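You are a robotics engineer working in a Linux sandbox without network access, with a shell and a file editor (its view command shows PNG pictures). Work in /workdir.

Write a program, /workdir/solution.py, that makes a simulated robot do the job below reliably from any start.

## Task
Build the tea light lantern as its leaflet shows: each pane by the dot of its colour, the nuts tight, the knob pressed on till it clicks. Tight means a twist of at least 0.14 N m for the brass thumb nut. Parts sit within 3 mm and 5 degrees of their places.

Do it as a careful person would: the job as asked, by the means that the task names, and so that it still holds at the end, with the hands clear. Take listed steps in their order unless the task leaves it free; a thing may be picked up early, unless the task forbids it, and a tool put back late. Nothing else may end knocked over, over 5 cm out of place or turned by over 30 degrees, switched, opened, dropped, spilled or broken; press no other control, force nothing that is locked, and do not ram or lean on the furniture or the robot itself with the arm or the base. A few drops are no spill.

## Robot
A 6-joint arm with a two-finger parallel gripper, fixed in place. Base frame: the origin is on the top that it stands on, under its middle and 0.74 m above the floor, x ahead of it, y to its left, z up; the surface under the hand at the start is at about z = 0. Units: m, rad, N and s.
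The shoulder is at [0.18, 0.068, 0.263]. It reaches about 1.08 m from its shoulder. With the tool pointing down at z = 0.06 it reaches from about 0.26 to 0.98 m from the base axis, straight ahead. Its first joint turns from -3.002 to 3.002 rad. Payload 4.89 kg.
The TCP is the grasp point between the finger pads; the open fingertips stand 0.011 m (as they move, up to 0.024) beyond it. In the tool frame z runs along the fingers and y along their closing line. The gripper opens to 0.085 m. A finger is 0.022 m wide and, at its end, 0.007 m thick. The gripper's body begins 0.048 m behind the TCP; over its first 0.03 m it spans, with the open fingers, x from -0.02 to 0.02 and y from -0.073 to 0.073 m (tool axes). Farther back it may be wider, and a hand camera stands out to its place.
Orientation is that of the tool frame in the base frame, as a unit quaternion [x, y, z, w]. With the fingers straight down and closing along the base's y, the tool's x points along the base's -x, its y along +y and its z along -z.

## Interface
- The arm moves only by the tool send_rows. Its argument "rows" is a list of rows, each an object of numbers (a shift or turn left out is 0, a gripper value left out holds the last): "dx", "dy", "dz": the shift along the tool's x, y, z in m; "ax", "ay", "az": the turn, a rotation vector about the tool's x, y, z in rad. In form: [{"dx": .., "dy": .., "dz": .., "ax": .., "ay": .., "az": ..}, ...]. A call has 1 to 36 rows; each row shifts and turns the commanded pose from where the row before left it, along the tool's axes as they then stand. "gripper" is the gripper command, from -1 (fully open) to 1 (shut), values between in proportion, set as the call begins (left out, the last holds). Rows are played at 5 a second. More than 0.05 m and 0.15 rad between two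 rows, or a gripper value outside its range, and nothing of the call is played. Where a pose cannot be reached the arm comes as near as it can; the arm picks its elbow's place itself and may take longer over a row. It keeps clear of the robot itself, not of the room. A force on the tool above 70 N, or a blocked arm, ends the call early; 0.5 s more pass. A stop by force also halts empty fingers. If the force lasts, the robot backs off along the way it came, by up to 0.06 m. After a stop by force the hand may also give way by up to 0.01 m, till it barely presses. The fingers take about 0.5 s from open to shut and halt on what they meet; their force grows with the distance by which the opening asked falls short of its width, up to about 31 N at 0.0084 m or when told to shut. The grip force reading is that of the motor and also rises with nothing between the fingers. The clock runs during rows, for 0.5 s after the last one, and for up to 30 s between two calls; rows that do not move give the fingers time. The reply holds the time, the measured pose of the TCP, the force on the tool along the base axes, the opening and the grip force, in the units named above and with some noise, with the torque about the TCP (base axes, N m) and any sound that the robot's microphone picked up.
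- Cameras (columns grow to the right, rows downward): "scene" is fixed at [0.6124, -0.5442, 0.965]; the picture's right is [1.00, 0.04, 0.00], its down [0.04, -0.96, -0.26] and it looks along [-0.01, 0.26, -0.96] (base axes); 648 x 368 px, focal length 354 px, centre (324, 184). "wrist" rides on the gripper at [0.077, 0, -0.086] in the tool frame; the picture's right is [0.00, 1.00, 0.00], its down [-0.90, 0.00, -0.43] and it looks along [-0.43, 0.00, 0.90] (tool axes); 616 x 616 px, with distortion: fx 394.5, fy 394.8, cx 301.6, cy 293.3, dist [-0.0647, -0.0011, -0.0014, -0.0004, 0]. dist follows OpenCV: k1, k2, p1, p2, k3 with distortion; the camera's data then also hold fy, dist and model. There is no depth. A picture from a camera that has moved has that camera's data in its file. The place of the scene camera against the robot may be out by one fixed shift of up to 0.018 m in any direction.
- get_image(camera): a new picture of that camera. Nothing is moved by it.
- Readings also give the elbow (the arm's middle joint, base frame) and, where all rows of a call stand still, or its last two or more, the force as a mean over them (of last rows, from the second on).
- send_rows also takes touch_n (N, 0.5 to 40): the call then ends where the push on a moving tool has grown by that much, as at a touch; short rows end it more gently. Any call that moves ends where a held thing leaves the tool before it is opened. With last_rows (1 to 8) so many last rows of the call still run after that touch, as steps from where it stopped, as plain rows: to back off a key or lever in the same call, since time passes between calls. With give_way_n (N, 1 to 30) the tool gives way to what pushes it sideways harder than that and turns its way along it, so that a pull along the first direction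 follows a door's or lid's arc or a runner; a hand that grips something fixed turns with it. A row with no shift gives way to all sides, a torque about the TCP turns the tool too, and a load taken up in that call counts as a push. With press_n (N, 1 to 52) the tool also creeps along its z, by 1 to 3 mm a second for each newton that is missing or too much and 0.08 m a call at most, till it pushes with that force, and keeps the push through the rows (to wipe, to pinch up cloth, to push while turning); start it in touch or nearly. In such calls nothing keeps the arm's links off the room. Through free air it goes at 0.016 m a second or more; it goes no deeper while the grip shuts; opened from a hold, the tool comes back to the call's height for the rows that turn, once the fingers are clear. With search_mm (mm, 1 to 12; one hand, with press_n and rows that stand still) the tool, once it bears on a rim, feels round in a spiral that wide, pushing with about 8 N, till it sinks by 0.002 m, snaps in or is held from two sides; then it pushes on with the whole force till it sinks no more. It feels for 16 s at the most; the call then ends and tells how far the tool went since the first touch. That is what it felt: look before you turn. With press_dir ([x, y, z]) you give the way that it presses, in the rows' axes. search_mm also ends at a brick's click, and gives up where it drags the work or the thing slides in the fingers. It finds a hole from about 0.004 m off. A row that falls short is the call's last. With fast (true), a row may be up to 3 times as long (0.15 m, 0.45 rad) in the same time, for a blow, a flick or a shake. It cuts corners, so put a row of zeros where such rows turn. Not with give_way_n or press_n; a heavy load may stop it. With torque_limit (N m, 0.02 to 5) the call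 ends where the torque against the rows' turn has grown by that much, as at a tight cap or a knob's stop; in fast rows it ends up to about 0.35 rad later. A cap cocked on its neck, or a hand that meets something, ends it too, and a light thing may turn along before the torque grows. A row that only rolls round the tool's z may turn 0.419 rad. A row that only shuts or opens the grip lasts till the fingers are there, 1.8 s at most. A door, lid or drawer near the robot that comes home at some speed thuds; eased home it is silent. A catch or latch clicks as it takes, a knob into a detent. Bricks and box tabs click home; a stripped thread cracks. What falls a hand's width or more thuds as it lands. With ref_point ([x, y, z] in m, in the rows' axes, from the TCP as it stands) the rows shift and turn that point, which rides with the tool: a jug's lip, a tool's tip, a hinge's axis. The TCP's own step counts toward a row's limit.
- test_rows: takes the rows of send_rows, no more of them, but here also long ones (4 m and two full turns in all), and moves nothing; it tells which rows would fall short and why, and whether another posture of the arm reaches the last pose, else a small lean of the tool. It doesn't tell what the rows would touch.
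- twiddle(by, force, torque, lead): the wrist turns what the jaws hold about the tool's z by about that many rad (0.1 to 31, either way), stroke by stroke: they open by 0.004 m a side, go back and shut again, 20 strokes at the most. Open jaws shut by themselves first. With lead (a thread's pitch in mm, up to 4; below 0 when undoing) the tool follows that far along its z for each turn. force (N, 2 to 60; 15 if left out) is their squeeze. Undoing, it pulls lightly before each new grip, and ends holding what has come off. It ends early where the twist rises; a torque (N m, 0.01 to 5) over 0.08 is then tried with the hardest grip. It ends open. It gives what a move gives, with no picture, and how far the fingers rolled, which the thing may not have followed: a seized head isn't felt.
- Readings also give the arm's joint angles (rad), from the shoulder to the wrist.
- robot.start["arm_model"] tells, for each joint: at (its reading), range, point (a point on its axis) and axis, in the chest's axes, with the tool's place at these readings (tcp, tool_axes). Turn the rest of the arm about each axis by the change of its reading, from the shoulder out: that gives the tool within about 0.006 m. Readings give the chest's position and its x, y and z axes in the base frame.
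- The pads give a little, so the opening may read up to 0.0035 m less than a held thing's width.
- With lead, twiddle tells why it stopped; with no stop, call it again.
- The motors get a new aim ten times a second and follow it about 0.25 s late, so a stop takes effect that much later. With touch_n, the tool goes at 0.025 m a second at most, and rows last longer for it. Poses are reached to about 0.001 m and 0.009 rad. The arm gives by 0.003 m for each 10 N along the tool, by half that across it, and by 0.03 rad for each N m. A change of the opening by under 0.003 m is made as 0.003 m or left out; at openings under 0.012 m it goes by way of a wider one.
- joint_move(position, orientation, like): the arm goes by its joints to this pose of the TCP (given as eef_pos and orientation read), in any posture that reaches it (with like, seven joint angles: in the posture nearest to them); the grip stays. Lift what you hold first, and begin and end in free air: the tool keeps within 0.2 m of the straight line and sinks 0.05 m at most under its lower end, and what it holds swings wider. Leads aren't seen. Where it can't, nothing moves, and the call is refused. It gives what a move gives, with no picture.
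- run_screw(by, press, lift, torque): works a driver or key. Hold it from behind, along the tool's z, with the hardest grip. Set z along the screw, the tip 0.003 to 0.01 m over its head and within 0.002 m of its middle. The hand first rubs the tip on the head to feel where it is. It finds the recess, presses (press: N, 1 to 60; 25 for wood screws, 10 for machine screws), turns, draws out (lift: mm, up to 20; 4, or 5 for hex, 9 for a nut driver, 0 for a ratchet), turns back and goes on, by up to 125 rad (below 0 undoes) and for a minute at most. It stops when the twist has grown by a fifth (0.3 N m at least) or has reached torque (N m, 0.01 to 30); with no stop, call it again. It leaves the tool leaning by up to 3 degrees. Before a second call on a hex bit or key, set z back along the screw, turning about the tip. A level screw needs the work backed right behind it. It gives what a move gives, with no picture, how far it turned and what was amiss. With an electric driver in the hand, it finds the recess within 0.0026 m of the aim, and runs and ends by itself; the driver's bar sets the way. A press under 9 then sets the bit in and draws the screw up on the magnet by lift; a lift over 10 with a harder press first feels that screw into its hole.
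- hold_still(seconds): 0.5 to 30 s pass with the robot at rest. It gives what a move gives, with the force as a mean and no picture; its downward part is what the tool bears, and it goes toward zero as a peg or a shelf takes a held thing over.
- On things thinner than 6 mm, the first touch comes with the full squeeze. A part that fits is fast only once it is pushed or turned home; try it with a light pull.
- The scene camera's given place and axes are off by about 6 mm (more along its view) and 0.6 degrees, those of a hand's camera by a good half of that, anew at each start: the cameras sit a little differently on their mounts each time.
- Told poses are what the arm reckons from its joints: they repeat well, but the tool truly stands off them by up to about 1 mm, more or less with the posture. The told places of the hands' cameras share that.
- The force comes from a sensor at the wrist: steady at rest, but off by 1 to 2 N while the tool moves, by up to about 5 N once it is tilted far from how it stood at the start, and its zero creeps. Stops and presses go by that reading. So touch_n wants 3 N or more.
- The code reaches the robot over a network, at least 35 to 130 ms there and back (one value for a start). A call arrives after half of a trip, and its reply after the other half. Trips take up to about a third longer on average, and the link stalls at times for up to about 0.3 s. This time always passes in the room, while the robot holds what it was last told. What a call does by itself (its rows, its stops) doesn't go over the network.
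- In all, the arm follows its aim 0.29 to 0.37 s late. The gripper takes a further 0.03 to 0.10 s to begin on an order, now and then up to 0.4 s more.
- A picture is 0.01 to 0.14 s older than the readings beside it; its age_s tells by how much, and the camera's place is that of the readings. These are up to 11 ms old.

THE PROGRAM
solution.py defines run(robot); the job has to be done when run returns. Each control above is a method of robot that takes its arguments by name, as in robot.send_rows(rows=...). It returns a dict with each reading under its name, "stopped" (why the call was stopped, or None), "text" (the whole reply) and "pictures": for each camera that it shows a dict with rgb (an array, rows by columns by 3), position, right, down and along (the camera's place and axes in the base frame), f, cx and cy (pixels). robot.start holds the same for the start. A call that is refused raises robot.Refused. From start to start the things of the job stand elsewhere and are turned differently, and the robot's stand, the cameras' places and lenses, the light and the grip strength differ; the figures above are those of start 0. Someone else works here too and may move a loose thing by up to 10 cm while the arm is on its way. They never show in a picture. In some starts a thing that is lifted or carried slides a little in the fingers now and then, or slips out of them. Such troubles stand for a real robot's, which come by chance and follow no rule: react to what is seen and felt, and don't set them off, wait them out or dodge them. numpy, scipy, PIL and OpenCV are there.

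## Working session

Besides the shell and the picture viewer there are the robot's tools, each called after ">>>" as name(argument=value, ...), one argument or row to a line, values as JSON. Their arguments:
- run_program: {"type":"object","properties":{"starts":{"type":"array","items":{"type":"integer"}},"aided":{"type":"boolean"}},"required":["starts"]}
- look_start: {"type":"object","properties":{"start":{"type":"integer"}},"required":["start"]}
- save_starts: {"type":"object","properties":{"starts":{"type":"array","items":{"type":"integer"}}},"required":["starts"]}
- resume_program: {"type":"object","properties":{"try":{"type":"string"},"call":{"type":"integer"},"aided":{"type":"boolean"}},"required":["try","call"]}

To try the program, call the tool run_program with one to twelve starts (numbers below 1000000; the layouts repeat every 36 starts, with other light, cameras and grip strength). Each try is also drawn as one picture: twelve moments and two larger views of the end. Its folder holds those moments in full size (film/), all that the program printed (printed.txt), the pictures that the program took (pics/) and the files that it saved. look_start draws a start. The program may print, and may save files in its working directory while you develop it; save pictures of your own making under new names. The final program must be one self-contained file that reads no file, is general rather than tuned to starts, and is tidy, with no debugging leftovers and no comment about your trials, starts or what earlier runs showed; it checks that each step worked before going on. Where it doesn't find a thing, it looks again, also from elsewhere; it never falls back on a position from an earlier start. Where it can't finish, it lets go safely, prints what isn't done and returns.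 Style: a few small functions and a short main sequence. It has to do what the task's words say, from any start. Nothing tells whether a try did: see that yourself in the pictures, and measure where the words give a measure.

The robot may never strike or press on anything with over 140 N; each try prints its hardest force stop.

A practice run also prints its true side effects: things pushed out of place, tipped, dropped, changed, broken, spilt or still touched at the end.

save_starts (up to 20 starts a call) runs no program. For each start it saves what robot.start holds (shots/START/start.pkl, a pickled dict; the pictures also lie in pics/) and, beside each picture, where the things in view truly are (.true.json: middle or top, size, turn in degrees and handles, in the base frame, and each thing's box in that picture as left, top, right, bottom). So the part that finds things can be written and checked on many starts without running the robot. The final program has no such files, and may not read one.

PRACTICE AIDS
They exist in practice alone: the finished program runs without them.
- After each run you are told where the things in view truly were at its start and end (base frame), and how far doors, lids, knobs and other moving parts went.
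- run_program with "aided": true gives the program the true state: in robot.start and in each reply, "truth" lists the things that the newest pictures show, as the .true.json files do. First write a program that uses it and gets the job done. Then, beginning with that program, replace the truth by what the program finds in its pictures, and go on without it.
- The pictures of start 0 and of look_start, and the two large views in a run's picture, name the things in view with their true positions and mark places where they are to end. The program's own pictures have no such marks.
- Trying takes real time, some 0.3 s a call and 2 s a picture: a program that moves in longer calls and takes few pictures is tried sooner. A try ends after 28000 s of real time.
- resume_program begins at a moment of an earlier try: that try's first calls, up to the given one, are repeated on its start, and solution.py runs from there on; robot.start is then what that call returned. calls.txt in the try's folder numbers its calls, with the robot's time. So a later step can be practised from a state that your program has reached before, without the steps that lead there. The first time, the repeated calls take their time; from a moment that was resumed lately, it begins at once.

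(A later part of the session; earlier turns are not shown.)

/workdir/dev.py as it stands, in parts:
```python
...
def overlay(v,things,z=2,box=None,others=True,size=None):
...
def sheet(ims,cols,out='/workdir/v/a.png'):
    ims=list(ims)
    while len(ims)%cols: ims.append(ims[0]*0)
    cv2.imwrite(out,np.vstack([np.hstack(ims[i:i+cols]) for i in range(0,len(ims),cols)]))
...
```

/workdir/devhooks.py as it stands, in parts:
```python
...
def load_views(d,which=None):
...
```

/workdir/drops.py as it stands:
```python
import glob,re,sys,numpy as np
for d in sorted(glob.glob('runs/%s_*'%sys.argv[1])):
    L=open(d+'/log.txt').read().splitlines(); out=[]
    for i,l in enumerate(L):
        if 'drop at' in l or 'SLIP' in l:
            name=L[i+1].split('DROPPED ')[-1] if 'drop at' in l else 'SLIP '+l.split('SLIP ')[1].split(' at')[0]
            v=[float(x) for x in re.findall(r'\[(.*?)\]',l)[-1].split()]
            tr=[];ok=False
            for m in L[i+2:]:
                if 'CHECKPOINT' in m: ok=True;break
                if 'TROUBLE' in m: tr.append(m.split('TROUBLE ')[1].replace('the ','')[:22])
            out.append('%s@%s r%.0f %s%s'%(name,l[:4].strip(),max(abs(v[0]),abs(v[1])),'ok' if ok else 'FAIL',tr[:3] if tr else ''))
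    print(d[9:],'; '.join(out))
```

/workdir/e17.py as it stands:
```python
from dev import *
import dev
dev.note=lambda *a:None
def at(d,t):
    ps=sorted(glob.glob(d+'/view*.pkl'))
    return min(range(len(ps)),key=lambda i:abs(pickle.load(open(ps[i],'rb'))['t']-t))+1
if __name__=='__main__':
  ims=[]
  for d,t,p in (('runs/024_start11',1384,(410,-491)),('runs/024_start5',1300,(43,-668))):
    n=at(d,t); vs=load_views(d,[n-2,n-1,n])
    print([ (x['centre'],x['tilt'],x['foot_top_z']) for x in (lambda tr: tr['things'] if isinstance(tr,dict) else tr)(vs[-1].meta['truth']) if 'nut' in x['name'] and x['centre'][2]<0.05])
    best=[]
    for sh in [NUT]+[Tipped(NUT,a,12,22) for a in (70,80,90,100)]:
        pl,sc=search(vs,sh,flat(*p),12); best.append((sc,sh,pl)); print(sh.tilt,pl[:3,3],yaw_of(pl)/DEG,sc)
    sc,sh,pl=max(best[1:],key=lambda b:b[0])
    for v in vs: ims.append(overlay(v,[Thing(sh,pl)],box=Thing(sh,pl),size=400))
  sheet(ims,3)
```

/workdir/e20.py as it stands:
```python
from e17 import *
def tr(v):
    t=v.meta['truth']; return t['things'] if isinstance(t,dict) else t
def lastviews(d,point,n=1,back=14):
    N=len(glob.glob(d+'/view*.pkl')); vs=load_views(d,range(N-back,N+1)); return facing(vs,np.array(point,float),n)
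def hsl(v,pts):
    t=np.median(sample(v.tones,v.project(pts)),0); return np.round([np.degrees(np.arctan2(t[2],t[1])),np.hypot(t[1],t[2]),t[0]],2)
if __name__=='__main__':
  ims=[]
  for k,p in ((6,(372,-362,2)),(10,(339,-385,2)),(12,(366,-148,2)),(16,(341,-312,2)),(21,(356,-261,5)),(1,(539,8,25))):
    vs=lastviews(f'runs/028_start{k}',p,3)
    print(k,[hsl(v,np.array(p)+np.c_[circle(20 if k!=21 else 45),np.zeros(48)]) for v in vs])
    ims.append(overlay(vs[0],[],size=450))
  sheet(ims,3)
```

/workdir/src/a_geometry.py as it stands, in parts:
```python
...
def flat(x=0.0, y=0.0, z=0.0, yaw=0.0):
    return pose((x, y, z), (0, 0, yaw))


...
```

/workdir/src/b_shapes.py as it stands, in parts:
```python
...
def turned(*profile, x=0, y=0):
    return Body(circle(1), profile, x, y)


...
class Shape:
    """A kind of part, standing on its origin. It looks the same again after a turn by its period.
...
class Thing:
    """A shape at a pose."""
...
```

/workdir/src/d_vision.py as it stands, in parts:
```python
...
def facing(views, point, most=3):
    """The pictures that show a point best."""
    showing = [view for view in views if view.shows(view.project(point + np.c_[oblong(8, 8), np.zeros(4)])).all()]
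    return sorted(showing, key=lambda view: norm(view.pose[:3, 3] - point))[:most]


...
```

>>> run_program(
  starts=[3,9,13,17,19,24,27,31],
  aided=true,
)

```text
start 3: the program ran to its end; ended at 550 s after 430 calls; force stops 0; side effects: none; picture: runs/030_start3/film.png
truly, at the start (base frame, m): slate lantern base middle [0.562, -0.272, 0.056], turned 134.0 degrees; cork coaster middle [0.44, -0.34, 0.007], turned 53.0 degrees; tea light holder middle [0.356, -0.095, 0.007], turned -164.0 degrees; white tea light middle [0.476, -0.124, 0.014], turned 46.0 degrees; grooved post middle [0.318, -0.255, 0.039], turned 157.0 degrees; grooved post middle [0.255, -0.214, 0.039], turned -143.0 degrees; grooved post middle [0.397, -0.142, 0.039], turned -155.0 degrees; grooved post middle [0.528, -0.029, 0.039], turned -130.0 degrees; red pane middle [0.695, -0.472, 0.042], turned -54.0 degrees; yellow pane middle [0.627, -0.522, 0.042], turned -54.0 degrees; green pane middle [0.727, -0.449, 0.042], turned -54.0 degrees; blue pane middle [0.66, -0.498, 0.042], turned -54.0 degrees; top frame middle [0.454, 0.026, 0.017], turned -45.0 degrees; copper vent cowl middle [0.614, -0.127, 0.025], turned -29.0 degrees; brass thumb nut middle [0.544, -0.414, 0.009], turned 62.0 degrees; brass thumb nut middle [0.614, -0.383, 0.009], turned -53.0 degrees
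truly, at the end (base frame, m): slate lantern base middle [0.562, -0.272, 0.056], turned 134.0 degrees; cork coaster middle [0.562, -0.271, 0.024], turned -12.0 degrees; tea light holder middle [0.561, -0.271, 0.032], turned 149.0 degrees; white tea light middle [0.515, -0.19, 0.015], turned 47.0 degrees; grooved post middle [0.318, -0.255, 0.039], turned 157.0 degrees; grooved post middle [0.255, -0.214, 0.039], turned -143.0 degrees; grooved post middle [0.528, -0.029, 0.039], turned -130.0 degrees; red pane middle [0.695, -0.472, 0.042], turned -54.0 degrees; yellow pane middle [0.627, -0.522, 0.042], turned -54.0 degrees; green pane middle [0.727, -0.449, 0.042], turned -54.0 degrees; blue pane middle [0.66, -0.498, 0.042], turned -54.0 degrees; top frame middle [0.454, 0.026, 0.017], turned -45.0 degrees; copper vent cowl middle [0.614, -0.127, 0.025], turned -29.0 degrees; brass thumb nut middle [0.53, -0.396, 0.009], turned -101.0 degrees; brass thumb nut middle [0.483, -0.508, 0.009], turned -174.0 degrees; brass thumb nut middle [0.7, -0.236, 0.009], turned 151.0 degrees
Not done: the tea light has gone from its place, so the lantern has only 2 of its parts.

start 9: the program ran to its end; ended at 682 s after 417 calls; force stops 0; side effects: none; picture: runs/030_start9/film.png
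truly, at the start (base frame, m): slate lantern base middle [0.325, 0.711, 0.056], turned 46.0 degrees; cork coaster middle [0.314, 0.472, 0.007], turned 136.0 degrees; tea light holder middle [0.115, 0.641, 0.007], turned 159.0 degrees; white tea light middle [0.194, 0.605, 0.014], turned -77.0 degrees; grooved post middle [0.228, 0.415, 0.039], turned 67.0 degrees; grooved post middle [0.241, 0.567, 0.039], turned -116.0 degrees; grooved post middle [0.365, 0.597, 0.039], turned -151.0 degrees; grooved post middle [0.1, 0.741, 0.039], turned 66.0 degrees; red pane middle [0.55, 0.846, 0.042], turned 35.0 degrees; yellow pane middle [0.598, 0.777, 0.042], turned 35.0 degrees; green pane middle [0.528, 0.879, 0.042], turned 35.0 degrees; blue pane middle [0.575, 0.81, 0.042], turned 35.0 degrees; top frame middle [0.043, 0.55, 0.017], turned 40.0 degrees; copper vent cowl middle [0.19, 0.791, 0.025], turned 43.0 degrees; brass thumb nut middle [0.5, 0.696, 0.009], turned 26.0 degrees; brass thumb nut middle [0.473, 0.763, 0.009], turned 143.0 degrees
truly, at the end (base frame, m): slate lantern base middle [0.325, 0.711, 0.056], turned 46.0 degrees; cork coaster middle [0.325, 0.712, 0.024], turned -169.0 degrees; tea light holder middle [0.323, 0.711, 0.037], turned 175.0 degrees; white tea light middle [0.25, 0.659, 0.019], turned -47.0 degrees; grooved post middle [0.228, 0.415, 0.039], turned 67.0 degrees; grooved post middle [0.241, 0.567, 0.039], turned -116.0 degrees; grooved post middle [0.365, 0.597, 0.039], turned -151.0 degrees; grooved post middle [0.1, 0.741, 0.039], turned 66.0 degrees; red pane middle [0.55, 0.846, 0.042], turned 35.0 degrees; yellow pane middle [0.598, 0.777, 0.042], turned 35.0 degrees; green pane middle [0.528, 0.879, 0.042], turned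 35.0 degrees; blue pane middle [0.575, 0.81, 0.042], turned 35.0 degrees; top frame middle [0.043, 0.55, 0.017], turned 40.0 degrees; copper vent cowl middle [0.19, 0.791, 0.025], turned 43.0 degrees; brass thumb nut middle [0.5, 0.696, 0.009], turned 26.0 degrees; brass thumb nut middle [0.473, 0.763, 0.009], turned 143.0 degrees
Not done: the fingers did not close on the tea light as they should, so the lantern has only 2 of its parts.

start 13: the program ran to its end; ended at 408 s after 328 calls; force stops 0; side effects: none; picture: runs/030_start13/film.png
truly, at the start (base frame, m): slate lantern base middle [0.548, -0.402, 0.056], turned 41.0 degrees; cork coaster middle [0.366, -0.348, 0.007], turned 33.0 degrees; tea light holder middle [0.373, -0.001, 0.007], turned -127.0 degrees; white tea light middle [0.702, -0.159, 0.014], turned 123.0 degrees; grooved post middle [0.604, -0.226, 0.039], turned -44.0 degrees; grooved post middle [0.329, -0.192, 0.039], turned 26.0 degrees; grooved post middle [0.495, -0.306, 0.039], turned -145.0 degrees; grooved post middle [0.381, -0.128, 0.039], turned 52.0 degrees; red pane middle [0.831, -0.461, 0.042], turned -43.0 degrees; yellow pane middle [0.774, -0.522, 0.042], turned -43.0 degrees; green pane middle [0.858, -0.432, 0.042], turned -43.0 degrees; blue pane middle [0.801, -0.493, 0.042], turned -43.0 degrees; top frame middle [0.511, -0.021, 0.017], turned -41.0 degrees; copper vent cowl middle [0.463, -0.162, 0.025], turned 21.0 degrees; brass thumb nut middle [0.639, -0.466, 0.009], turned -16.0 degrees; brass thumb nut middle [0.638, -0.343, 0.009], turned -33.0 degrees
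truly, at the end (base frame, m): slate lantern base middle [0.548, -0.402, 0.056], turned 41.0 degrees; cork coaster middle [0.547, -0.403, 0.023], turned 7.0 degrees; tea light holder middle [0.547, -0.403, 0.032], turned -133.0 degrees; white tea light middle [0.547, -0.402, 0.042], turned -23.0 degrees; grooved post middle [0.604, -0.226, 0.039], turned -44.0 degrees; grooved post middle [0.329, -0.192, 0.039], turned 26.0 degrees; grooved post middle [0.495, -0.306, 0.039], turned -145.0 degrees; grooved post middle [0.381, -0.128, 0.039], turned 52.0 degrees; yellow pane middle [0.774, -0.522, 0.042], turned -43.0 degrees; green pane middle [0.858, -0.432, 0.042], turned -43.0 degrees; blue pane middle [0.801, -0.493, 0.042], turned -43.0 degrees; top frame middle [0.511, -0.021, 0.017], turned -41.0 degrees; copper vent cowl middle [0.463, -0.162, 0.025], turned 21.0 degrees; brass thumb nut middle [0.45, -0.537, 0.009], turned -36.0 degrees; brass thumb nut middle [0.674, -0.28, 0.009], turned -86.0 degrees; brass thumb nut middle [0.752, -0.311, 0.009], turned 95.0 degrees
The lantern is built.

start 17: the program ran to its end; ended at 341 s after 265 calls; force stops 0; side effects: none; picture: runs/030_start17/film.png
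truly, at the start (base frame, m): slate lantern base middle [0.553, -0.254, 0.056], turned -45.0 degrees; cork coaster middle [0.274, -0.238, 0.007], turned 94.0 degrees; tea light holder middle [0.459, -0.151, 0.007], turned 108.0 degrees; white tea light middle [0.513, -0.103, 0.014], turned -16.0 degrees; grooved post middle [0.554, -0.064, 0.039], turned -110.0 degrees; grooved post middle [0.358, -0.06, 0.039], turned 105.0 degrees; grooved post middle [0.406, -0.121, 0.039], turned 103.0 degrees; grooved post middle [0.297, -0.092, 0.039], turned 140.0 degrees; red pane middle [0.823, -0.308, 0.042], turned -48.0 degrees; yellow pane middle [0.761, -0.364, 0.042], turned -48.0 degrees; green pane middle [0.853, -0.281, 0.042], turned -48.0 degrees; blue pane middle [0.791, -0.337, 0.042], turned -48.0 degrees; top frame middle [0.472, 0.016, 0.017], turned -45.0 degrees; copper vent cowl middle [0.64, -0.116, 0.025], turned -51.0 degrees; brass thumb nut middle [0.646, -0.404, 0.009], turned 94.0 degrees; brass thumb nut middle [0.674, -0.346, 0.009], turned 96.0 degrees
truly, at the end (base frame, m): slate lantern base middle [0.552, -0.254, 0.056], turned -45.0 degrees; cork coaster middle [0.552, -0.255, 0.023], turned 123.0 degrees; tea light holder middle [0.552, -0.256, 0.032], turned 138.0 degrees; white tea light middle [0.553, -0.255, 0.042], turned -57.0 degrees; grooved post middle [0.554, -0.064, 0.039], turned -110.0 degrees; grooved post middle [0.406, -0.121, 0.039], turned 103.0 degrees; red pane middle [0.823, -0.308, 0.042], turned -48.0 degrees; yellow pane middle [0.761, -0.364, 0.042], turned -48.0 degrees; green pane middle [0.853, -0.281, 0.042], turned -48.0 degrees; blue pane middle [0.791, -0.338, 0.042], turned -48.0 degrees; top frame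 middle [0.472, 0.016, 0.017], turned -45.0 degrees; copper vent cowl middle [0.64, -0.116, 0.025], turned -51.0 degrees; brass thumb nut middle [0.646, -0.404, 0.009], turned 94.0 degrees; brass thumb nut middle [0.674, -0.346, 0.009], turned 96.0 degrees; brass thumb nut middle [0.738, -0.3, 0.012], turned 70.0 degrees; brass thumb nut middle [0.706, -0.379, 0.009], turned 114.0 degrees
The lantern is built.

start 19: the program ran to its end; ended at 839 s after 635 calls; force stops 0; side effects: none; picture: runs/030_start19/film.png
truly, at the start (base frame, m): slate lantern base middle [0.494, -0.333, 0.056], turned 34.0 degrees; cork coaster middle [0.455, -0.139, 0.007], turned 138.0 degrees; tea light holder middle [0.733, -0.333, 0.007], turned -27.0 degrees; white tea light middle [0.496, -0.05, 0.014], turned -52.0 degrees; grooved post middle [0.526, -0.202, 0.039], turned 60.0 degrees; grooved post middle [0.565, 0.018, 0.039], turned -48.0 degrees; grooved post middle [0.369, -0.06, 0.039], turned 119.0 degrees; grooved post middle [0.623, -0.211, 0.039], turned 158.0 degrees; red pane middle [0.796, -0.414, 0.042], turned -43.0 degrees; yellow pane middle [0.739, -0.475, 0.042], turned -43.0 degrees; green pane middle [0.823, -0.384, 0.042], turned -43.0 degrees; blue pane middle [0.766, -0.446, 0.042], turned -43.0 degrees; top frame middle [0.484, 0.088, 0.017], turned -37.0 degrees; copper vent cowl middle [0.649, -0.104, 0.025], turned -35.0 degrees; brass thumb nut middle [0.65, -0.409, 0.009], turned -26.0 degrees; brass thumb nut middle [0.656, -0.305, 0.009], turned -28.0 degrees
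truly, at the end (base frame, m): slate lantern base middle [0.494, -0.333, 0.056], turned 34.0 degrees; cork coaster middle [0.495, -0.334, 0.024], turned 90.0 degrees; tea light holder middle [0.33, -0.363, 0.007], turned 127.0 degrees; white tea light middle [0.496, -0.05, 0.014], turned -52.0 degrees; grooved post middle [0.526, -0.202, 0.039], turned 60.0 degrees; grooved post middle [0.565, 0.018, 0.039], turned -48.0 degrees; grooved post middle [0.369, -0.06, 0.039], turned 119.0 degrees; grooved post middle [0.623, -0.211, 0.039], turned 158.0 degrees; red pane middle [0.796, -0.414, 0.042], turned -43.0 degrees; yellow pane middle [0.739, -0.475, 0.042], turned -43.0 degrees; green pane middle [0.823, -0.384, 0.042], turned -43.0 degrees; blue pane middle [0.766, -0.446, 0.042], turned -43.0 degrees; top frame middle [0.484, 0.088, 0.017], turned -37.0 degrees; copper vent cowl middle [0.649, -0.104, 0.025], turned -35.0 degrees; brass thumb nut middle [0.65, -0.409, 0.009], turned -26.0 degrees; brass thumb nut middle [0.656, -0.305, 0.009], turned -28.0 degrees
Not done: the holder would not go into its place, so the lantern has only 1 of its parts.

start 24: the program ran to its end; ended at 426 s after 326 calls; force stops 0; side effects: none; picture: runs/030_start24/film.png
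truly, at the start (base frame, m): slate lantern base middle [0.604, -0.404, 0.056], turned -49.0 degrees; cork coaster middle [0.521, -0.195, 0.007], turned -33.0 degrees; tea light holder middle [0.699, -0.54, 0.007], turned 98.0 degrees; white tea light middle [0.657, -0.188, 0.014], turned -32.0 degrees; grooved post middle [0.386, -0.113, 0.039], turned 146.0 degrees; grooved post middle [0.649, -0.292, 0.039], turned 177.0 degrees; grooved post middle [0.757, -0.294, 0.039], turned -83.0 degrees; grooved post middle [0.445, -0.135, 0.039], turned 128.0 degrees; red pane middle [0.89, -0.523, 0.042], turned -39.0 degrees; yellow pane middle [0.838, -0.588, 0.042], turned -39.0 degrees; green pane middle [0.916, -0.492, 0.042], turned -39.0 degrees; blue pane middle [0.863, -0.556, 0.042], turned -39.0 degrees; top frame middle [0.62, -0.068, 0.017], turned -43.0 degrees; copper vent cowl middle [0.765, -0.198, 0.025], turned -40.0 degrees; brass thumb nut middle [0.751, -0.435, 0.009], turned 2.0 degrees; brass thumb nut middle [0.89, -0.324, 0.009], turned -118.0 degrees
truly, at the end (base frame, m): slate lantern base middle [0.604, -0.404, 0.056], turned -49.0 degrees; cork coaster middle [0.604, -0.403, 0.024], turned 18.0 degrees; tea light holder middle [0.604, -0.403, 0.033], turned -176.0 degrees; white tea light middle [0.66, -0.385, 0.04], turned -48.0 degrees; grooved post middle [0.386, -0.113, 0.039], turned 146.0 degrees; grooved post middle [0.649, -0.292, 0.039], turned 177.0 degrees; grooved post middle [0.757, -0.294, 0.039], turned -83.0 degrees; grooved post middle [0.445, -0.135, 0.039], turned 128.0 degrees; red pane middle [0.89, -0.523, 0.042], turned -39.0 degrees; yellow pane middle [0.838, -0.588, 0.042], turned -39.0 degrees; green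 pane middle [0.916, -0.492, 0.042], turned -39.0 degrees; blue pane middle [0.863, -0.556, 0.042], turned -39.0 degrees; top frame middle [0.62, -0.068, 0.017], turned -43.0 degrees; copper vent cowl middle [0.765, -0.198, 0.025], turned -40.0 degrees; brass thumb nut middle [0.751, -0.435, 0.009], turned 2.0 degrees; brass thumb nut middle [0.89, -0.324, 0.009], turned -118.0 degrees
Not done: the tea light has gone from its place, so the lantern has only 2 of its parts.

start 27: the program ran to its end; ended at 465 s after 333 calls; force stops 0; side effects: none; picture: runs/030_start27/film.png
truly, at the start (base frame, m): slate lantern base middle [0.621, -0.415, 0.056], turned 35.0 degrees; cork coaster middle [0.521, -0.207, 0.007], turned 8.0 degrees; tea light holder middle [0.679, -0.282, 0.007], turned 77.0 degrees; white tea light middle [0.759, -0.188, 0.014], turned -16.0 degrees; grooved post middle [0.63, -0.154, 0.039], turned 90.0 degrees; grooved post middle [0.513, -0.344, 0.039], turned 108.0 degrees; grooved post middle [0.483, -0.085, 0.039], turned 165.0 degrees; grooved post middle [0.399, -0.22, 0.039], turned 165.0 degrees; red pane middle [0.905, -0.499, 0.042], turned -45.0 degrees; yellow pane middle [0.846, -0.559, 0.042], turned -45.0 degrees; green pane middle [0.933, -0.471, 0.042], turned -45.0 degrees; blue pane middle [0.874, -0.53, 0.042], turned -45.0 degrees; top frame middle [0.603, -0.007, 0.017], turned -49.0 degrees; copper vent cowl middle [0.812, -0.36, 0.025], turned 140.0 degrees; brass thumb nut middle [0.752, -0.465, 0.009], turned 52.0 degrees; brass thumb nut middle [0.91, -0.352, 0.009], turned 96.0 degrees
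truly, at the end (base frame, m): slate lantern base middle [0.621, -0.415, 0.056], turned 35.0 degrees; cork coaster middle [0.621, -0.416, 0.023], turned 142.0 degrees; tea light holder middle [0.622, -0.415, 0.032], turned 38.0 degrees; white tea light middle [0.622, -0.416, 0.042], turned 67.0 degrees; grooved post middle [0.63, -0.154, 0.039], turned 90.0 degrees; grooved post middle [0.513, -0.344, 0.039], turned 108.0 degrees; grooved post middle [0.483, -0.085, 0.039], turned 165.0 degrees; grooved post middle [0.399, -0.22, 0.039], turned 165.0 degrees; red pane middle [0.905, -0.499, 0.042], turned -45.0 degrees; yellow pane middle [0.846, -0.559, 0.042], turned -45.0 degrees; green pane middle [0.933, -0.471, 0.042], turned -45.0 degrees; blue pane middle [0.874, -0.53, 0.042], turned -45.0 degrees; top frame middle [0.603, -0.007, 0.017], turned -49.0 degrees; copper vent cowl middle [0.812, -0.36, 0.025], turned 140.0 degrees; brass thumb nut middle [0.512, -0.56, 0.009], turned 94.0 degrees; brass thumb nut middle [0.91, -0.352, 0.009], turned 96.0 degrees
The lantern is built.

start 31: the program ran to its end; ended at 425 s after 321 calls; force stops 0; side effects: none; picture: runs/030_start31/film.png
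truly, at the start (base frame, m): slate lantern base middle [0.582, -0.321, 0.056], turned 170.0 degrees; cork coaster middle [0.349, -0.162, 0.007], turned -110.0 degrees; tea light holder middle [0.502, -0.169, 0.007], turned -107.0 degrees; white tea light middle [0.618, -0.138, 0.014], turned 59.0 degrees; grooved post middle [0.36, -0.249, 0.039], turned 145.0 degrees; grooved post middle [0.423, -0.394, 0.039], turned 111.0 degrees; grooved post middle [0.554, -0.073, 0.039], turned 96.0 degrees; grooved post middle [0.458, -0.123, 0.039], turned 163.0 degrees; red pane middle [0.771, -0.499, 0.042], turned -35.0 degrees; yellow pane middle [0.723, -0.567, 0.042], turned -35.0 degrees; green pane middle [0.795, -0.466, 0.042], turned -35.0 degrees; blue pane middle [0.746, -0.535, 0.042], turned -35.0 degrees; top frame middle [0.505, 0.031, 0.017], turned -67.0 degrees; copper vent cowl middle [0.685, -0.191, 0.025], turned -44.0 degrees; brass thumb nut middle [0.61, -0.484, 0.009], turned 62.0 degrees; brass thumb nut middle [0.776, -0.366, 0.009], turned 60.0 degrees
truly, at the end (base frame, m): slate lantern base middle [0.582, -0.321, 0.056], turned 170.0 degrees; cork coaster middle [0.582, -0.321, 0.024], turned 121.0 degrees; tea light holder middle [0.582, -0.321, 0.032], turned -100.0 degrees; white tea light middle [0.586, -0.268, 0.04], turned 1.0 degrees; grooved post middle [0.36, -0.249, 0.039], turned 145.0 degrees; grooved post middle [0.423, -0.394, 0.039], turned 111.0 degrees; grooved post middle [0.458, -0.123, 0.039], turned 163.0 degrees; red pane middle [0.771, -0.499, 0.042], turned -35.0 degrees; yellow pane middle [0.723, -0.567, 0.042], turned -35.0 degrees; green pane middle [0.795, -0.466, 0.042], turned -35.0 degrees; blue pane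 middle [0.746, -0.535, 0.042], turned -35.0 degrees; copper vent cowl middle [0.685, -0.191, 0.025], turned -44.0 degrees; brass thumb nut middle [0.61, -0.484, 0.009], turned 62.0 degrees; brass thumb nut middle [0.776, -0.366, 0.009], turned 61.0 degrees; brass thumb nut middle [0.725, -0.25, 0.009], turned -65.0 degrees; brass thumb nut middle [0.769, -0.218, 0.009], turned 103.0 degrees
Not done: the tea light has gone from its place, so the lantern has only 2 of its parts.
```

```bash
cd /workdir && python drops.py 030
```

```text
start13 coaster@132 r34 ok; holder@228 r39 ok['holder has gone from i', 'holder has gone from i']; tea light@348 r24 ok
start17 SLIP nut@67 r29 ok; coaster@116 r15 ok; holder@191 r21 ok; tea light@272 r19 ok
start19 coaster@101 r44 ok; holder@186 r0 FAIL['holder would not go in', 'holder would not go in', 'holder would not go in']
start24 coaster@68 r46 ok; holder@148 r19 ok; tea light@236 r23 FAIL['tea light has gone fro', 'tea light has gone fro', 'tea light has gone fro']
start27 coaster@108 r1 ok; holder@197 r5 ok['holder would not go in']; tea light@385 r40 ok
start3 SLIP nut@99 r90 ok; coaster@181 r29 ok; holder@258 r29 ok['fingers did not close ']; tea light@373 r28 FAIL['tea light has gone fro', 'tea light has gone fro', 'tea light has gone fro']
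start31 coaster@71 r8 ok; holder@150 r15 ok; tea light@229 r20 FAIL['fingers met something ', 'fingers met something ', 'tea light has gone fro']
start9 coaster@149 r38 ok; holder@258 r43 ok; tea light@383 r26 FAIL['fingers did not close ', 'fingers did not close ', 'tea light has gone fro']
```

```bash
cd /workdir && python - <<'E'
from e20 import *
ims=[]
for k,name in ((3,'white'),(9,'white'),(24,'white'),(31,'white'),(19,'holder'),(9,'holder')):
    d=f'runs/030_start{k}'; N=len(glob.glob(d+'/view*.pkl'))
    vs=load_views(d,range(N-14,N+1)); x=[x for v in vs for x in tr(v) if name in x['name']][-1]; print(k,x['centre'],x['tilt'],x['foot_top_z'])
    p=np.array(x['centre'])*1000; t=Thing(Shape('x','x',[turned((45,0),(45,1))]),flat(*p))
    ims+= [overlay(v,[],box=t,size=300) for v in facing([v for v in vs if v.meta['gap']>80],p,2)]
sheet(ims,6)
E
awk '$1>=186 && $1<=235' runs/030_start19/log.txt | grep -v -E "stop|miss" | cut -c1-120 | head -24; awk '$1>=258 && $1<=345' runs/030_start9/log.txt | grep -v -E "stop|miss" | cut -c1-120 | head -22
```

```text
3 [0.515, -0.19, 0.015] 147 [-0.009, 0.039]
9 [0.25, 0.659, 0.019] 90 [-0.005, 0.044]
24 [0.66, -0.385, 0.04] 90 [0.016, 0.065]
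31 [0.586, -0.268, 0.04] 90 [0.013, 0.066]
19 [0.495, -0.331, 0.042] 0 [0.035, 0.048]
9 [0.324, 0.711, 0.037] 0 [0.03, 0.043]
 186 drop at [494.4 -333.0 140.2] [-0.39 0.26 140.0]
 187 TROUBLE DROPPED holder
 196   see post [0.18 -0.37 0.00] [0.00 0.00 -0.14] 0.68 0.97
 196 candidates holder t0 [ 494. -332.   30.] 0.74;
 209 candidates holder t0 [ 494. -332.   30.] 0.73;
 209 accept holder 0 [493.6 -332.5 30.0] 0.00 0.73
 209 grasp holder 0 [493.6 -332.5 58.3] posture [-0.90 0.15 380.6] lean 0.00 way 3 opening 62 hold x 0.00
 214   see holder [-0.16 0.29 0.00] [0.00 0.00 0.00] 0.57 1.00
 222   see holder [0.56 -0.36 0.00] [0.00 0.00 0.00] 0.48 1.00
 224   closed 44 39.00 43.90 22.10
 224   hold moved [0.07 -0.60 0.00] [-0.03 0.06 0.00] 0.48
 225   seat [0.00 0.00 25.5] -30.28
 227     v41 truth-est (tool axes) [-0.18 0.26 -0.19] tilt 0
 227   hold [-0.01 0.01 0.03] [-0.02 0.01 0.00] 0.84 gap 43.90
 227   lantern [-0.25 0.18 0.00] -0.08 0.59
 234     v42 truth-est (tool axes) [0.01 0.15 -0.58] tilt 0
 234   hold [0.01 0.02 -0.00] [-0.03 -0.02 0.00] 0.86 gap 43.90
 234   lantern [0.01 0.02 0.00] 0.06 0.60
 258 drop at [279.5 695.2 140.5] [-42.8 21.7 139.3]
 260 TROUBLE DROPPED holder
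 269   see cowl [-0.90 0.45 0.00] [0.00 0.00 0.00] 0.70 0.97
 269   see post [0.02 0.23 0.00] [0.00 0.00 -0.31] 0.70 0.80
 269   see post [-0.09 0.18 0.00] [0.00 0.00 -0.45] 0.66 0.85
 269   see tea light [0.34 -0.34 0.00] [0.00 0.00 0.00] 0.75 1.00
 269 candidates holder t0 [279. 693.  20.] 0.79; holder t0 [278. 693.  30.] 0.75;
 294 candidates holder t0 [279. 693.  20.] 0.76; holder t0 [277. 694.  30.] 0.58; yellow pane t90 [278. 713.  20.] 0.53;
 294   aslant yellow pane [278.0 713.2 15.0] 7.44 0.58
 294 accept holder 0 [279.4 692.7 20.0] 0.00 0.76
 294 grasp holder 0 [281.7 692.7 48.2] posture [1.05 1.04 188.0] lean 6.00 way 3 opening 62 hold x -0.68
 329   see holder [-0.09 0.01 0.00] [0.00 0.00 0.00] 0.53 1.00
 337   see holder [0.80 0.12 0.00] [0.00 0.00 0.00] 0.49 1.00
 339   closed 44 39.00 43.70 19.70
 339   hold moved [0.38 -0.09 0.04] [-0.09 0.00 -0.00] 0.48
 340   seat [0.00 0.00 25.5] 0.43
 343     v47 truth-est (tool axes) [0.61 -0.19 -0.97] tilt 0
 343   hold [0.00 0.00 0.00] [-0.02 0.08 0.01] 0.78 gap 43.70
 343   lantern [-0.27 0.13 0.00] 0.07 0.56
```

View /workdir/v/a.png

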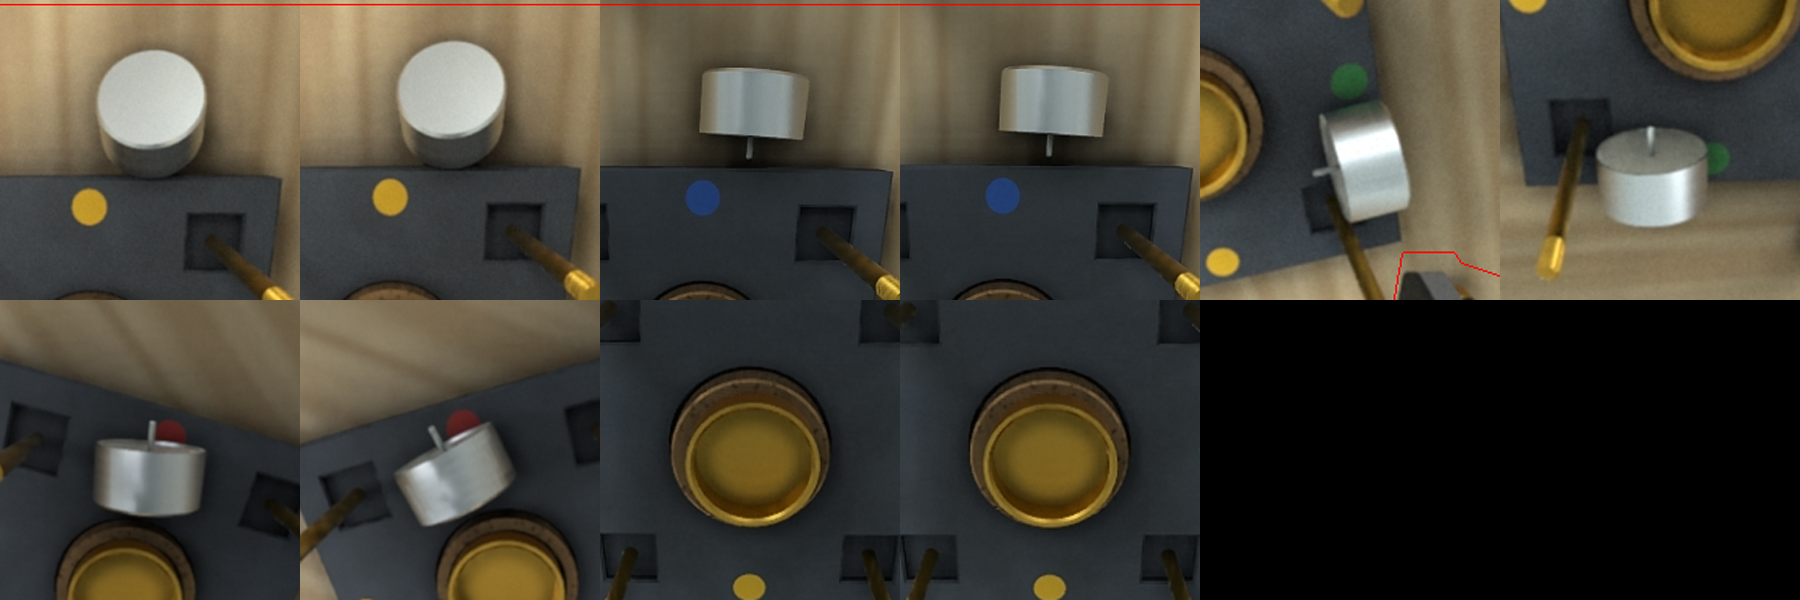

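```bash
cd /workdir && wc -l src/* && cat build.sh && cat src/a_geometry* src/b_shapes*
```

```text
   97 src/a_geometry.py
  209 src/b_shapes.py
  122 src/c_arm.py
  350 src/d_vision.py
  293 src/e_bench.py
  465 src/f_work.py
  134 src/g_main.py
 1670 total
#!/bin/bash
cd /workdir; cat src/*.py devhooks.py > solution.py; for a in "$@"; do if [ -f "$a" ]; then cat "$a" >> solution.py; else echo "$a" >> solution.py; fi; done; python lint.py
"""Builds the tea light lantern of the leaflet with the wrist camera and the sense of touch.

Lengths are in millimetres, angles in radians and poses are 4 x 4 matrices in the base frame.
"""
import contextlib
import copy
import functools
import heapq
import itertools

import cv2
import numpy as np
from numpy.linalg import inv, norm
from scipy.optimize import least_squares
from scipy.spatial.transform import Rotation

PI = np.pi
DEG = PI / 180
UP = np.array([0.0, 0.0, 1.0])


class Trouble(Exception):
    """A step did not work out."""


# ---------------------------------------------------------------- poses

def pose(shift=(0, 0, 0), turn=(0, 0, 0)):
    matrix = np.eye(4)
    matrix[:3, :3] = cv2.Rodrigues(np.array(turn, float))[0]
    matrix[:3, 3] = shift
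    return matrix


def flat(x=0.0, y=0.0, z=0.0, yaw=0.0):
    return pose((x, y, z), (0, 0, yaw))


def pointing(point, yaw, lean=0.0):
    """Tool pose with the fingers down, leant towards the heading; the camera trails behind."""
    return flat(*point, yaw) @ pose(turn=(0, PI - lean, 0))


def raised(matrix, height):
    return flat(z=height) @ matrix


def apply(matrix, points):
    return np.asarray(points, float) @ matrix[:3, :3].T + matrix[:3, 3]


def turn_of(matrix):
    return Rotation.from_matrix(matrix[:3, :3]).as_rotvec()


def yaw_of(matrix):
    return np.arctan2(matrix[1, 0], matrix[0, 0])


def tilt_of(matrix):
    return np.arccos(np.clip(matrix[2, 2], -1, 1))


def wrap(angle):
    return (angle + PI) % (2 * PI) - PI


def unit(vectors):
    return vectors / (norm(vectors, axis=-1, keepdims=True) + 1e-12)


def heading(yaw):
    return np.array([np.cos(yaw), np.sin(yaw), 0.0])


def bearing(point):
    return np.arctan2(point[1], point[0])


def swing(start, end):
    """The shortest turn that takes one direction into another."""
    axis = np.cross(start, end)
    return unit(axis) * np.arctan2(norm(axis), start @ end)


def best_first(options, judge):
    """Yields the arguments of (cost, arguments) options by rising cost.

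    The judge adds to a cost or rules the option out with None; it is asked only as far as that matters.
    """
    queue = sorted((cost, index, False) for index, (cost, _) in enumerate(options))
    while queue:
        cost, index, judged = heapq.heappop(queue)
        if judged:
            yield options[index][1]
        elif (extra := judge(*options[index][1])) is not None:
            heapq.heappush(queue, (cost + extra, index, True))


# ---------------------------------------------------------------- shapes

def circle(radius, x=0, y=0, count=48):
    angles = np.arange(count) * 2 * PI / count
    return np.c_[x + radius * np.cos(angles), y + radius * np.sin(angles)]


def oblong(half_x, half_y, x=0, y=0):
    return np.array([(-1, -1), (1, -1), (1, 1), (-1, 1)]) * (half_x, half_y) + (x, y)


def edge_points(start, end, face, other_face):
    """Evenly spaced rows of point, direction and the normals of the two faces that meet there."""
    start, end, face, other_face = (np.reshape(array, (-1, 3)) for array in (start, end, face, other_face))
    ends = np.cumsum(norm(end - start, axis=1))
    stations = np.arange(0.9, ends[-1], 2.1)
    index = np.searchsorted(ends, stations)
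    direction = unit(end - start)[index]
    points = end[index] - direction * (ends[index] - stations)[:, None]
    return np.hstack([points, direction, face[index], other_face[index]])


class Body:
    """An outline that is scaled along a profile of (scale, height) pairs."""

    def __init__(self, outline, profile, x=0, y=0):
        self.centre, self.half = np.array([x, y]), np.abs(outline).max(0)
        self.round = len(outline) > 20
        self.profile = np.array(profile, float)
        rings = np.array([np.c_[outline * scale + (x, y), np.full(len(outline), z)]
                          for scale, z in [(0, profile[0][1]), *profile, (0, profile[-1][1])]])
        beside = np.roll(rings, -1, 1)
        faces = unit(np.cross(beside[1:] - rings[:-1], rings[1:] - beside[:-1]))
        self.edges = np.vstack([
            edge_points(rings[1:-1], beside[1:-1], faces[:-1], faces[1:]),
            edge_points(rings[1:-2], rings[2:-1], faces[1:-1], np.roll(faces, 1, 1)[1:-1])])

    def distance(self, points):
        """About how far the points lie outside; hollows count as filled."""
        offset, z = np.abs(points[..., :2] - self.centre), points[..., 2]
        nearest = np.full(z.shape, np.inf)
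        for (scale0, z0), (scale1, z1) in zip(self.profile, self.profile[1:]):
            if z1 > z0:
                scale = np.interp(z, (z0, z1), (scale0, scale1))
                aside = (np.hypot(offset[..., 0], offset[..., 1]) - scale * self.half[0] if self.round else
                         np.maximum(offset[..., 0] - scale * self.half[0], offset[..., 1] - scale * self.half[1]))
                nearest = np.minimum(nearest, np.maximum(aside, np.maximum(z0 - z, z - z1)))
        return nearest


def turned(*profile, x=0, y=0):
    return Body(circle(1), profile, x, y)


def prism(outline, bottom, top):
    return Body(np.array(outline, float), [(1, bottom), (1, top)])


def mark(outline, z, normal=UP):
    """The edges of a hole or a dot in a level face."""
    points = np.c_[outline, np.full(len(outline), z)]
    normals = np.tile(normal, (len(points), 1))
    return edge_points(points, np.roll(points, -1, 0), normals, normals * 0)


class Shape:
    """A kind of part, standing on its origin. It looks the same again after a turn by its period.

    Its grip is its width between the pads, the height of the fingertips on it and the least height of their corners.
    """

    def __init__(self, name, colour, bodies, marks=(), period=0.0, grip=None):
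        self.name, self.colour, self.bodies, self.period, self.grip = name, colour, bodies, period, grip
        self.part, self.tilt = self, 0
        self.edges = np.vstack([body.edges for body in bodies] + list(marks))
        self.radius = norm(self.edges[:, :2], axis=1).max()
        self.height = bodies[0].profile[:, 1].max()
        steps = np.linspace(-0.75, 0.75, 5)
        points = np.array(list(itertools.product(steps, steps, (0.3, 0.5, 0.7)))) * abs(bodies[0].edges[:, :3]).max(0)
        self.inside = points[bodies[0].distance(points) < 0]

    def distance(self, points):
        return np.min([body.distance(points) for body in self.bodies], axis=0)

    def outline(self, eye):
        """Points and directions of the edges that face an eye."""
        point, direction, face, other_face = np.split(self.edges, 4, axis=1)
        front, other_front = (((eye - point) * normal).sum(1) > 0 for normal in (face, other_face))
        sharp = (face * other_face).sum(1) < 0.8
        shown = (front != other_front) | (sharp & front)
        return point[shown], direction[shown]


class Tipped(Shape):
    """A part that has tipped over towards its x by some degrees. It is gripped at its waist, a height on its axis."""

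    def __init__(self, part, tilt, waist, width):
        super().__init__(part.name, part.colour, [prism(oblong(10, 10), 0, POST.height)] if part is POST else part.bodies,
                         period=0 if tilt == 180 else PI if part in (POST, *PANES) else 2 * PI)
        edges = self.edges if part is POST else part.edges
        turn = pose(turn=(0, tilt * DEG, 0)) @ flat(z=-waist, yaw=PI / 2 * (part in PANES))
        self.part, self.tilt, self.waist = part, tilt, waist
        self.rest = raised(turn, -apply(turn, edges[:, :3])[:, 2].min())
        self.edges = (edges.reshape(-1, 3) @ turn[:3, :3].T).reshape(-1, 12) + np.r_[self.rest[:3, 3], np.zeros(9)]
        self.radius, self.height = norm(self.edges[:, :2], axis=1).max(), self.edges[:, 2].max()
        self.inside = apply(self.rest, self.inside)
        self.grip = (width, apply(self.rest, UP * waist)[2] - 4.5, 1.5)

    def distance(self, points):
        return super().distance(apply(inv(self.rest), points))


ROD, ROD_TOP, PLATE_TOP, FRAME_TOP, DOT = 48, 112, 20, 105, 62
CORNERS = [(ROD, ROD), (-ROD, ROD), (-ROD, -ROD), (ROD, -ROD)]
SIDES = [(1, 0), (0, 1), (-1, 0), (0, -1)]
PANE_COLOURS = ("red", "yellow", "green", "blue")

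BASE = Shape("base", "slate", period=PI / 2,
             bodies=[prism(oblong(72, 72), 0, PLATE_TOP)]
             + [turned((2.8, PLATE_TOP), (2.8, ROD_TOP - 1), (2, ROD_TOP), x=x, y=y) for x, y in CORNERS],
             marks=[mark(circle(6.5, DOT * x, DOT * y, 16), PLATE_TOP) for x, y in SIDES]
             + [mark(oblong(11.2, 11.2, x, y), PLATE_TOP) for x, y in CORNERS] + [mark(circle(29.2), PLATE_TOP)])
COASTER = Shape("coaster", "cork", [turned((28, 0), (28, 13), (23, 13), (23, 8))], grip=(56, 6.5, 1.5))
HOLDER = Shape("holder", "brass", [turned((22, 0), (22, 13), (20.5, 13), (20.5, 2))], grip=(44, 6.5, 1.5))
TEA_LIGHT = Shape("tea light", "wax", [turned((19, 0), (19, 18))], grip=(38, 12, 8))
TEA_LIGHT.inside[:, 2] = TEA_LIGHT.height  # only its top shows the wax
POST = Shape("post", "walnut", period=2 * PI, grip=(20, 50, 46), marks=[mark(circle(3.6, count=16), 78)],
             bodies=[prism([(-10, -10), (-2.25, -10), (-2.25, -4.8), (2.25, -4.8), (2.25, -10), (10, -10), (10, 10),
                            (-10, 10), (-10, 2.25), (-4.8, 2.25), (-4.8, -2.25), (-10, -2.25)], 0, 78)])
PANES = [Shape(colour + " pane", colour, [prism(oblong(42, 1.5), 0, 72)], period=PI, grip=(3, 41, 37))
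         for colour in PANE_COLOURS]
PANE_CORNER = Shape("lower corner of a pane, seen edge on", None, PANES[0].bodies)
PANE_CORNER.edges = np.array([(-42.0, 0, 0, 0, 1, 0, -1, 0, 0, 0, 0, -1)])
FRAME = Shape("frame", "walnut", [prism(oblong(61, 61), 0, 10)], period=PI / 2, grip=(30, 1.5, 1.5),
              marks=[mark(circle(32.5), 10)] + [mark(circle(3.9, x, y, 16), 10) for x, y in CORNERS])
NUT = Shape("nut", "brass", [turned((7, 0), (7, 7), (11, 7.7), (11, 16), (8, 18))], grip=(22, 5, 1.5),
            marks=[mark(circle(3.4, count=16), 0, -UP)])
COWL = Shape("cowl", "copper", [turned((31.3, 0), (31.3, 6.5), (37, 6.5), (37, 7.5), (14, 22), (14, 40), (12.5, 42),
                                       (3, 42), (3, 50))], grip=(28, 24, 22))
KNOB = Shape("knob", "walnut", [turned((8, 0), (8, 9), (10.8, 10.6), (12, 16.5), (11, 22), (7, 25.7))], grip=(24, 8, 3),
             marks=[mark(circle(3.4, count=16), 0, -UP)])
RACK = Shape("a pane's share of the rack", "cork", [prism(oblong(52, 19), 0, 20)])
LYING_POST, POST_BY_ENDS = Tipped(POST, 90, 39, 20), Tipped(POST, 90, 39, 78)
FLAT_PANES = [Tipped(pane, 90, 36, 84) for pane in PANES]
FLAT_PANES[PANE_COLOURS.index("blue")].colour = "deep blue"
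FALLEN = [LYING_POST, *FLAT_PANES, *[Tipped(NUT, tilt, 12, 22) for tilt in (70, 90, 180)],
          *[Tipped(KNOB, tilt, 16.5, 24) for tilt in (73, 80, 87, 180)]]


class Thing:
    """A shape at a pose."""

    def __init__(self, shape, place):
        self.shape, self.pose = shape, place

    def distance(self, points):
        return self.shape.distance(apply(inv(self.pose), points))

    def middle(self):
        return apply(self.pose, UP * self.shape.height / 2)


class Lantern(Shape):
    """The base with all that has been built on it."""

    def __init__(self):
        super().__init__("lantern", BASE.colour, BASE.bodies, period=BASE.period)
        self.edges, self.parts = BASE.edges, []

    def add(self, shape, seat):
        self.parts.append(Thing(shape, seat))
        if shape in (FRAME, COWL):
            self.edges = np.vstack([self.edges, shape.edges + np.r_[seat[:3, 3], np.zeros(9)]])

    def distance(self, points):
        return np.min([part.distance(points) for part in [BASE, *self.parts]], axis=0)

    def top(self):
        return max([ROD_TOP] + [part.pose[2, 3] + part.shape.height for part in self.parts])


def block(corners, x_from, x_to, spacing):
    """Points all through a four-cornered figure in the tool's y and z that is drawn out along its x."""
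    a, b, c, d = np.array(corners, float)
    xs, across, along = (np.linspace(0, 1, int(length / spacing) + 2)
                         for length in (x_to - x_from, norm(b - a), norm(d - a)))
    figure = [(a + (b - a) * u) * (1 - v) + (d + (c - d) * u) * v for u in across for v in along]
    return np.array([(x_from + (x_to - x_from) * x, *point) for x in xs for point in figure])


@functools.cache
def fingers(gap):
    """The convex pieces of the fingers and the palm as points in the tool frame."""
    half, tip = gap / 2, fingertip(gap)
    finger = [block([(half, tip), (half + 8, tip), (half + 8, tip - 38), (half, tip - 38)], -11, 11, 5),
              block([(half + 8, tip - 4), (half + 15, tip - 9), (half + 17, tip - 47), (half, tip - 38)], -11, 11, 6),
              block([(half, tip - 39), (half + 36, tip - 47), (half / 2 + 54, -72), (14, -62)], -19, 19, 8)]
    return finger + [piece * (1, -1, 1) for piece in finger] + [block(oblong(40, 20, 0, -72), -20, 20, 8)]


HAND_BODY = np.vstack([block(oblong(42, 50, 0, -138), -42, 42, 20), block(oblong(22, 25, 0, -104), 56, 106, 12),
                       block(oblong(22, 23, 0, -92), -76, -38, 12)])


def fingertip(gap):
    """How far the fingertips stand beyond the grasp point."""
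    return np.interp(gap, (0, 30, 60, 85), (24, 24, 19.3, 11))
```

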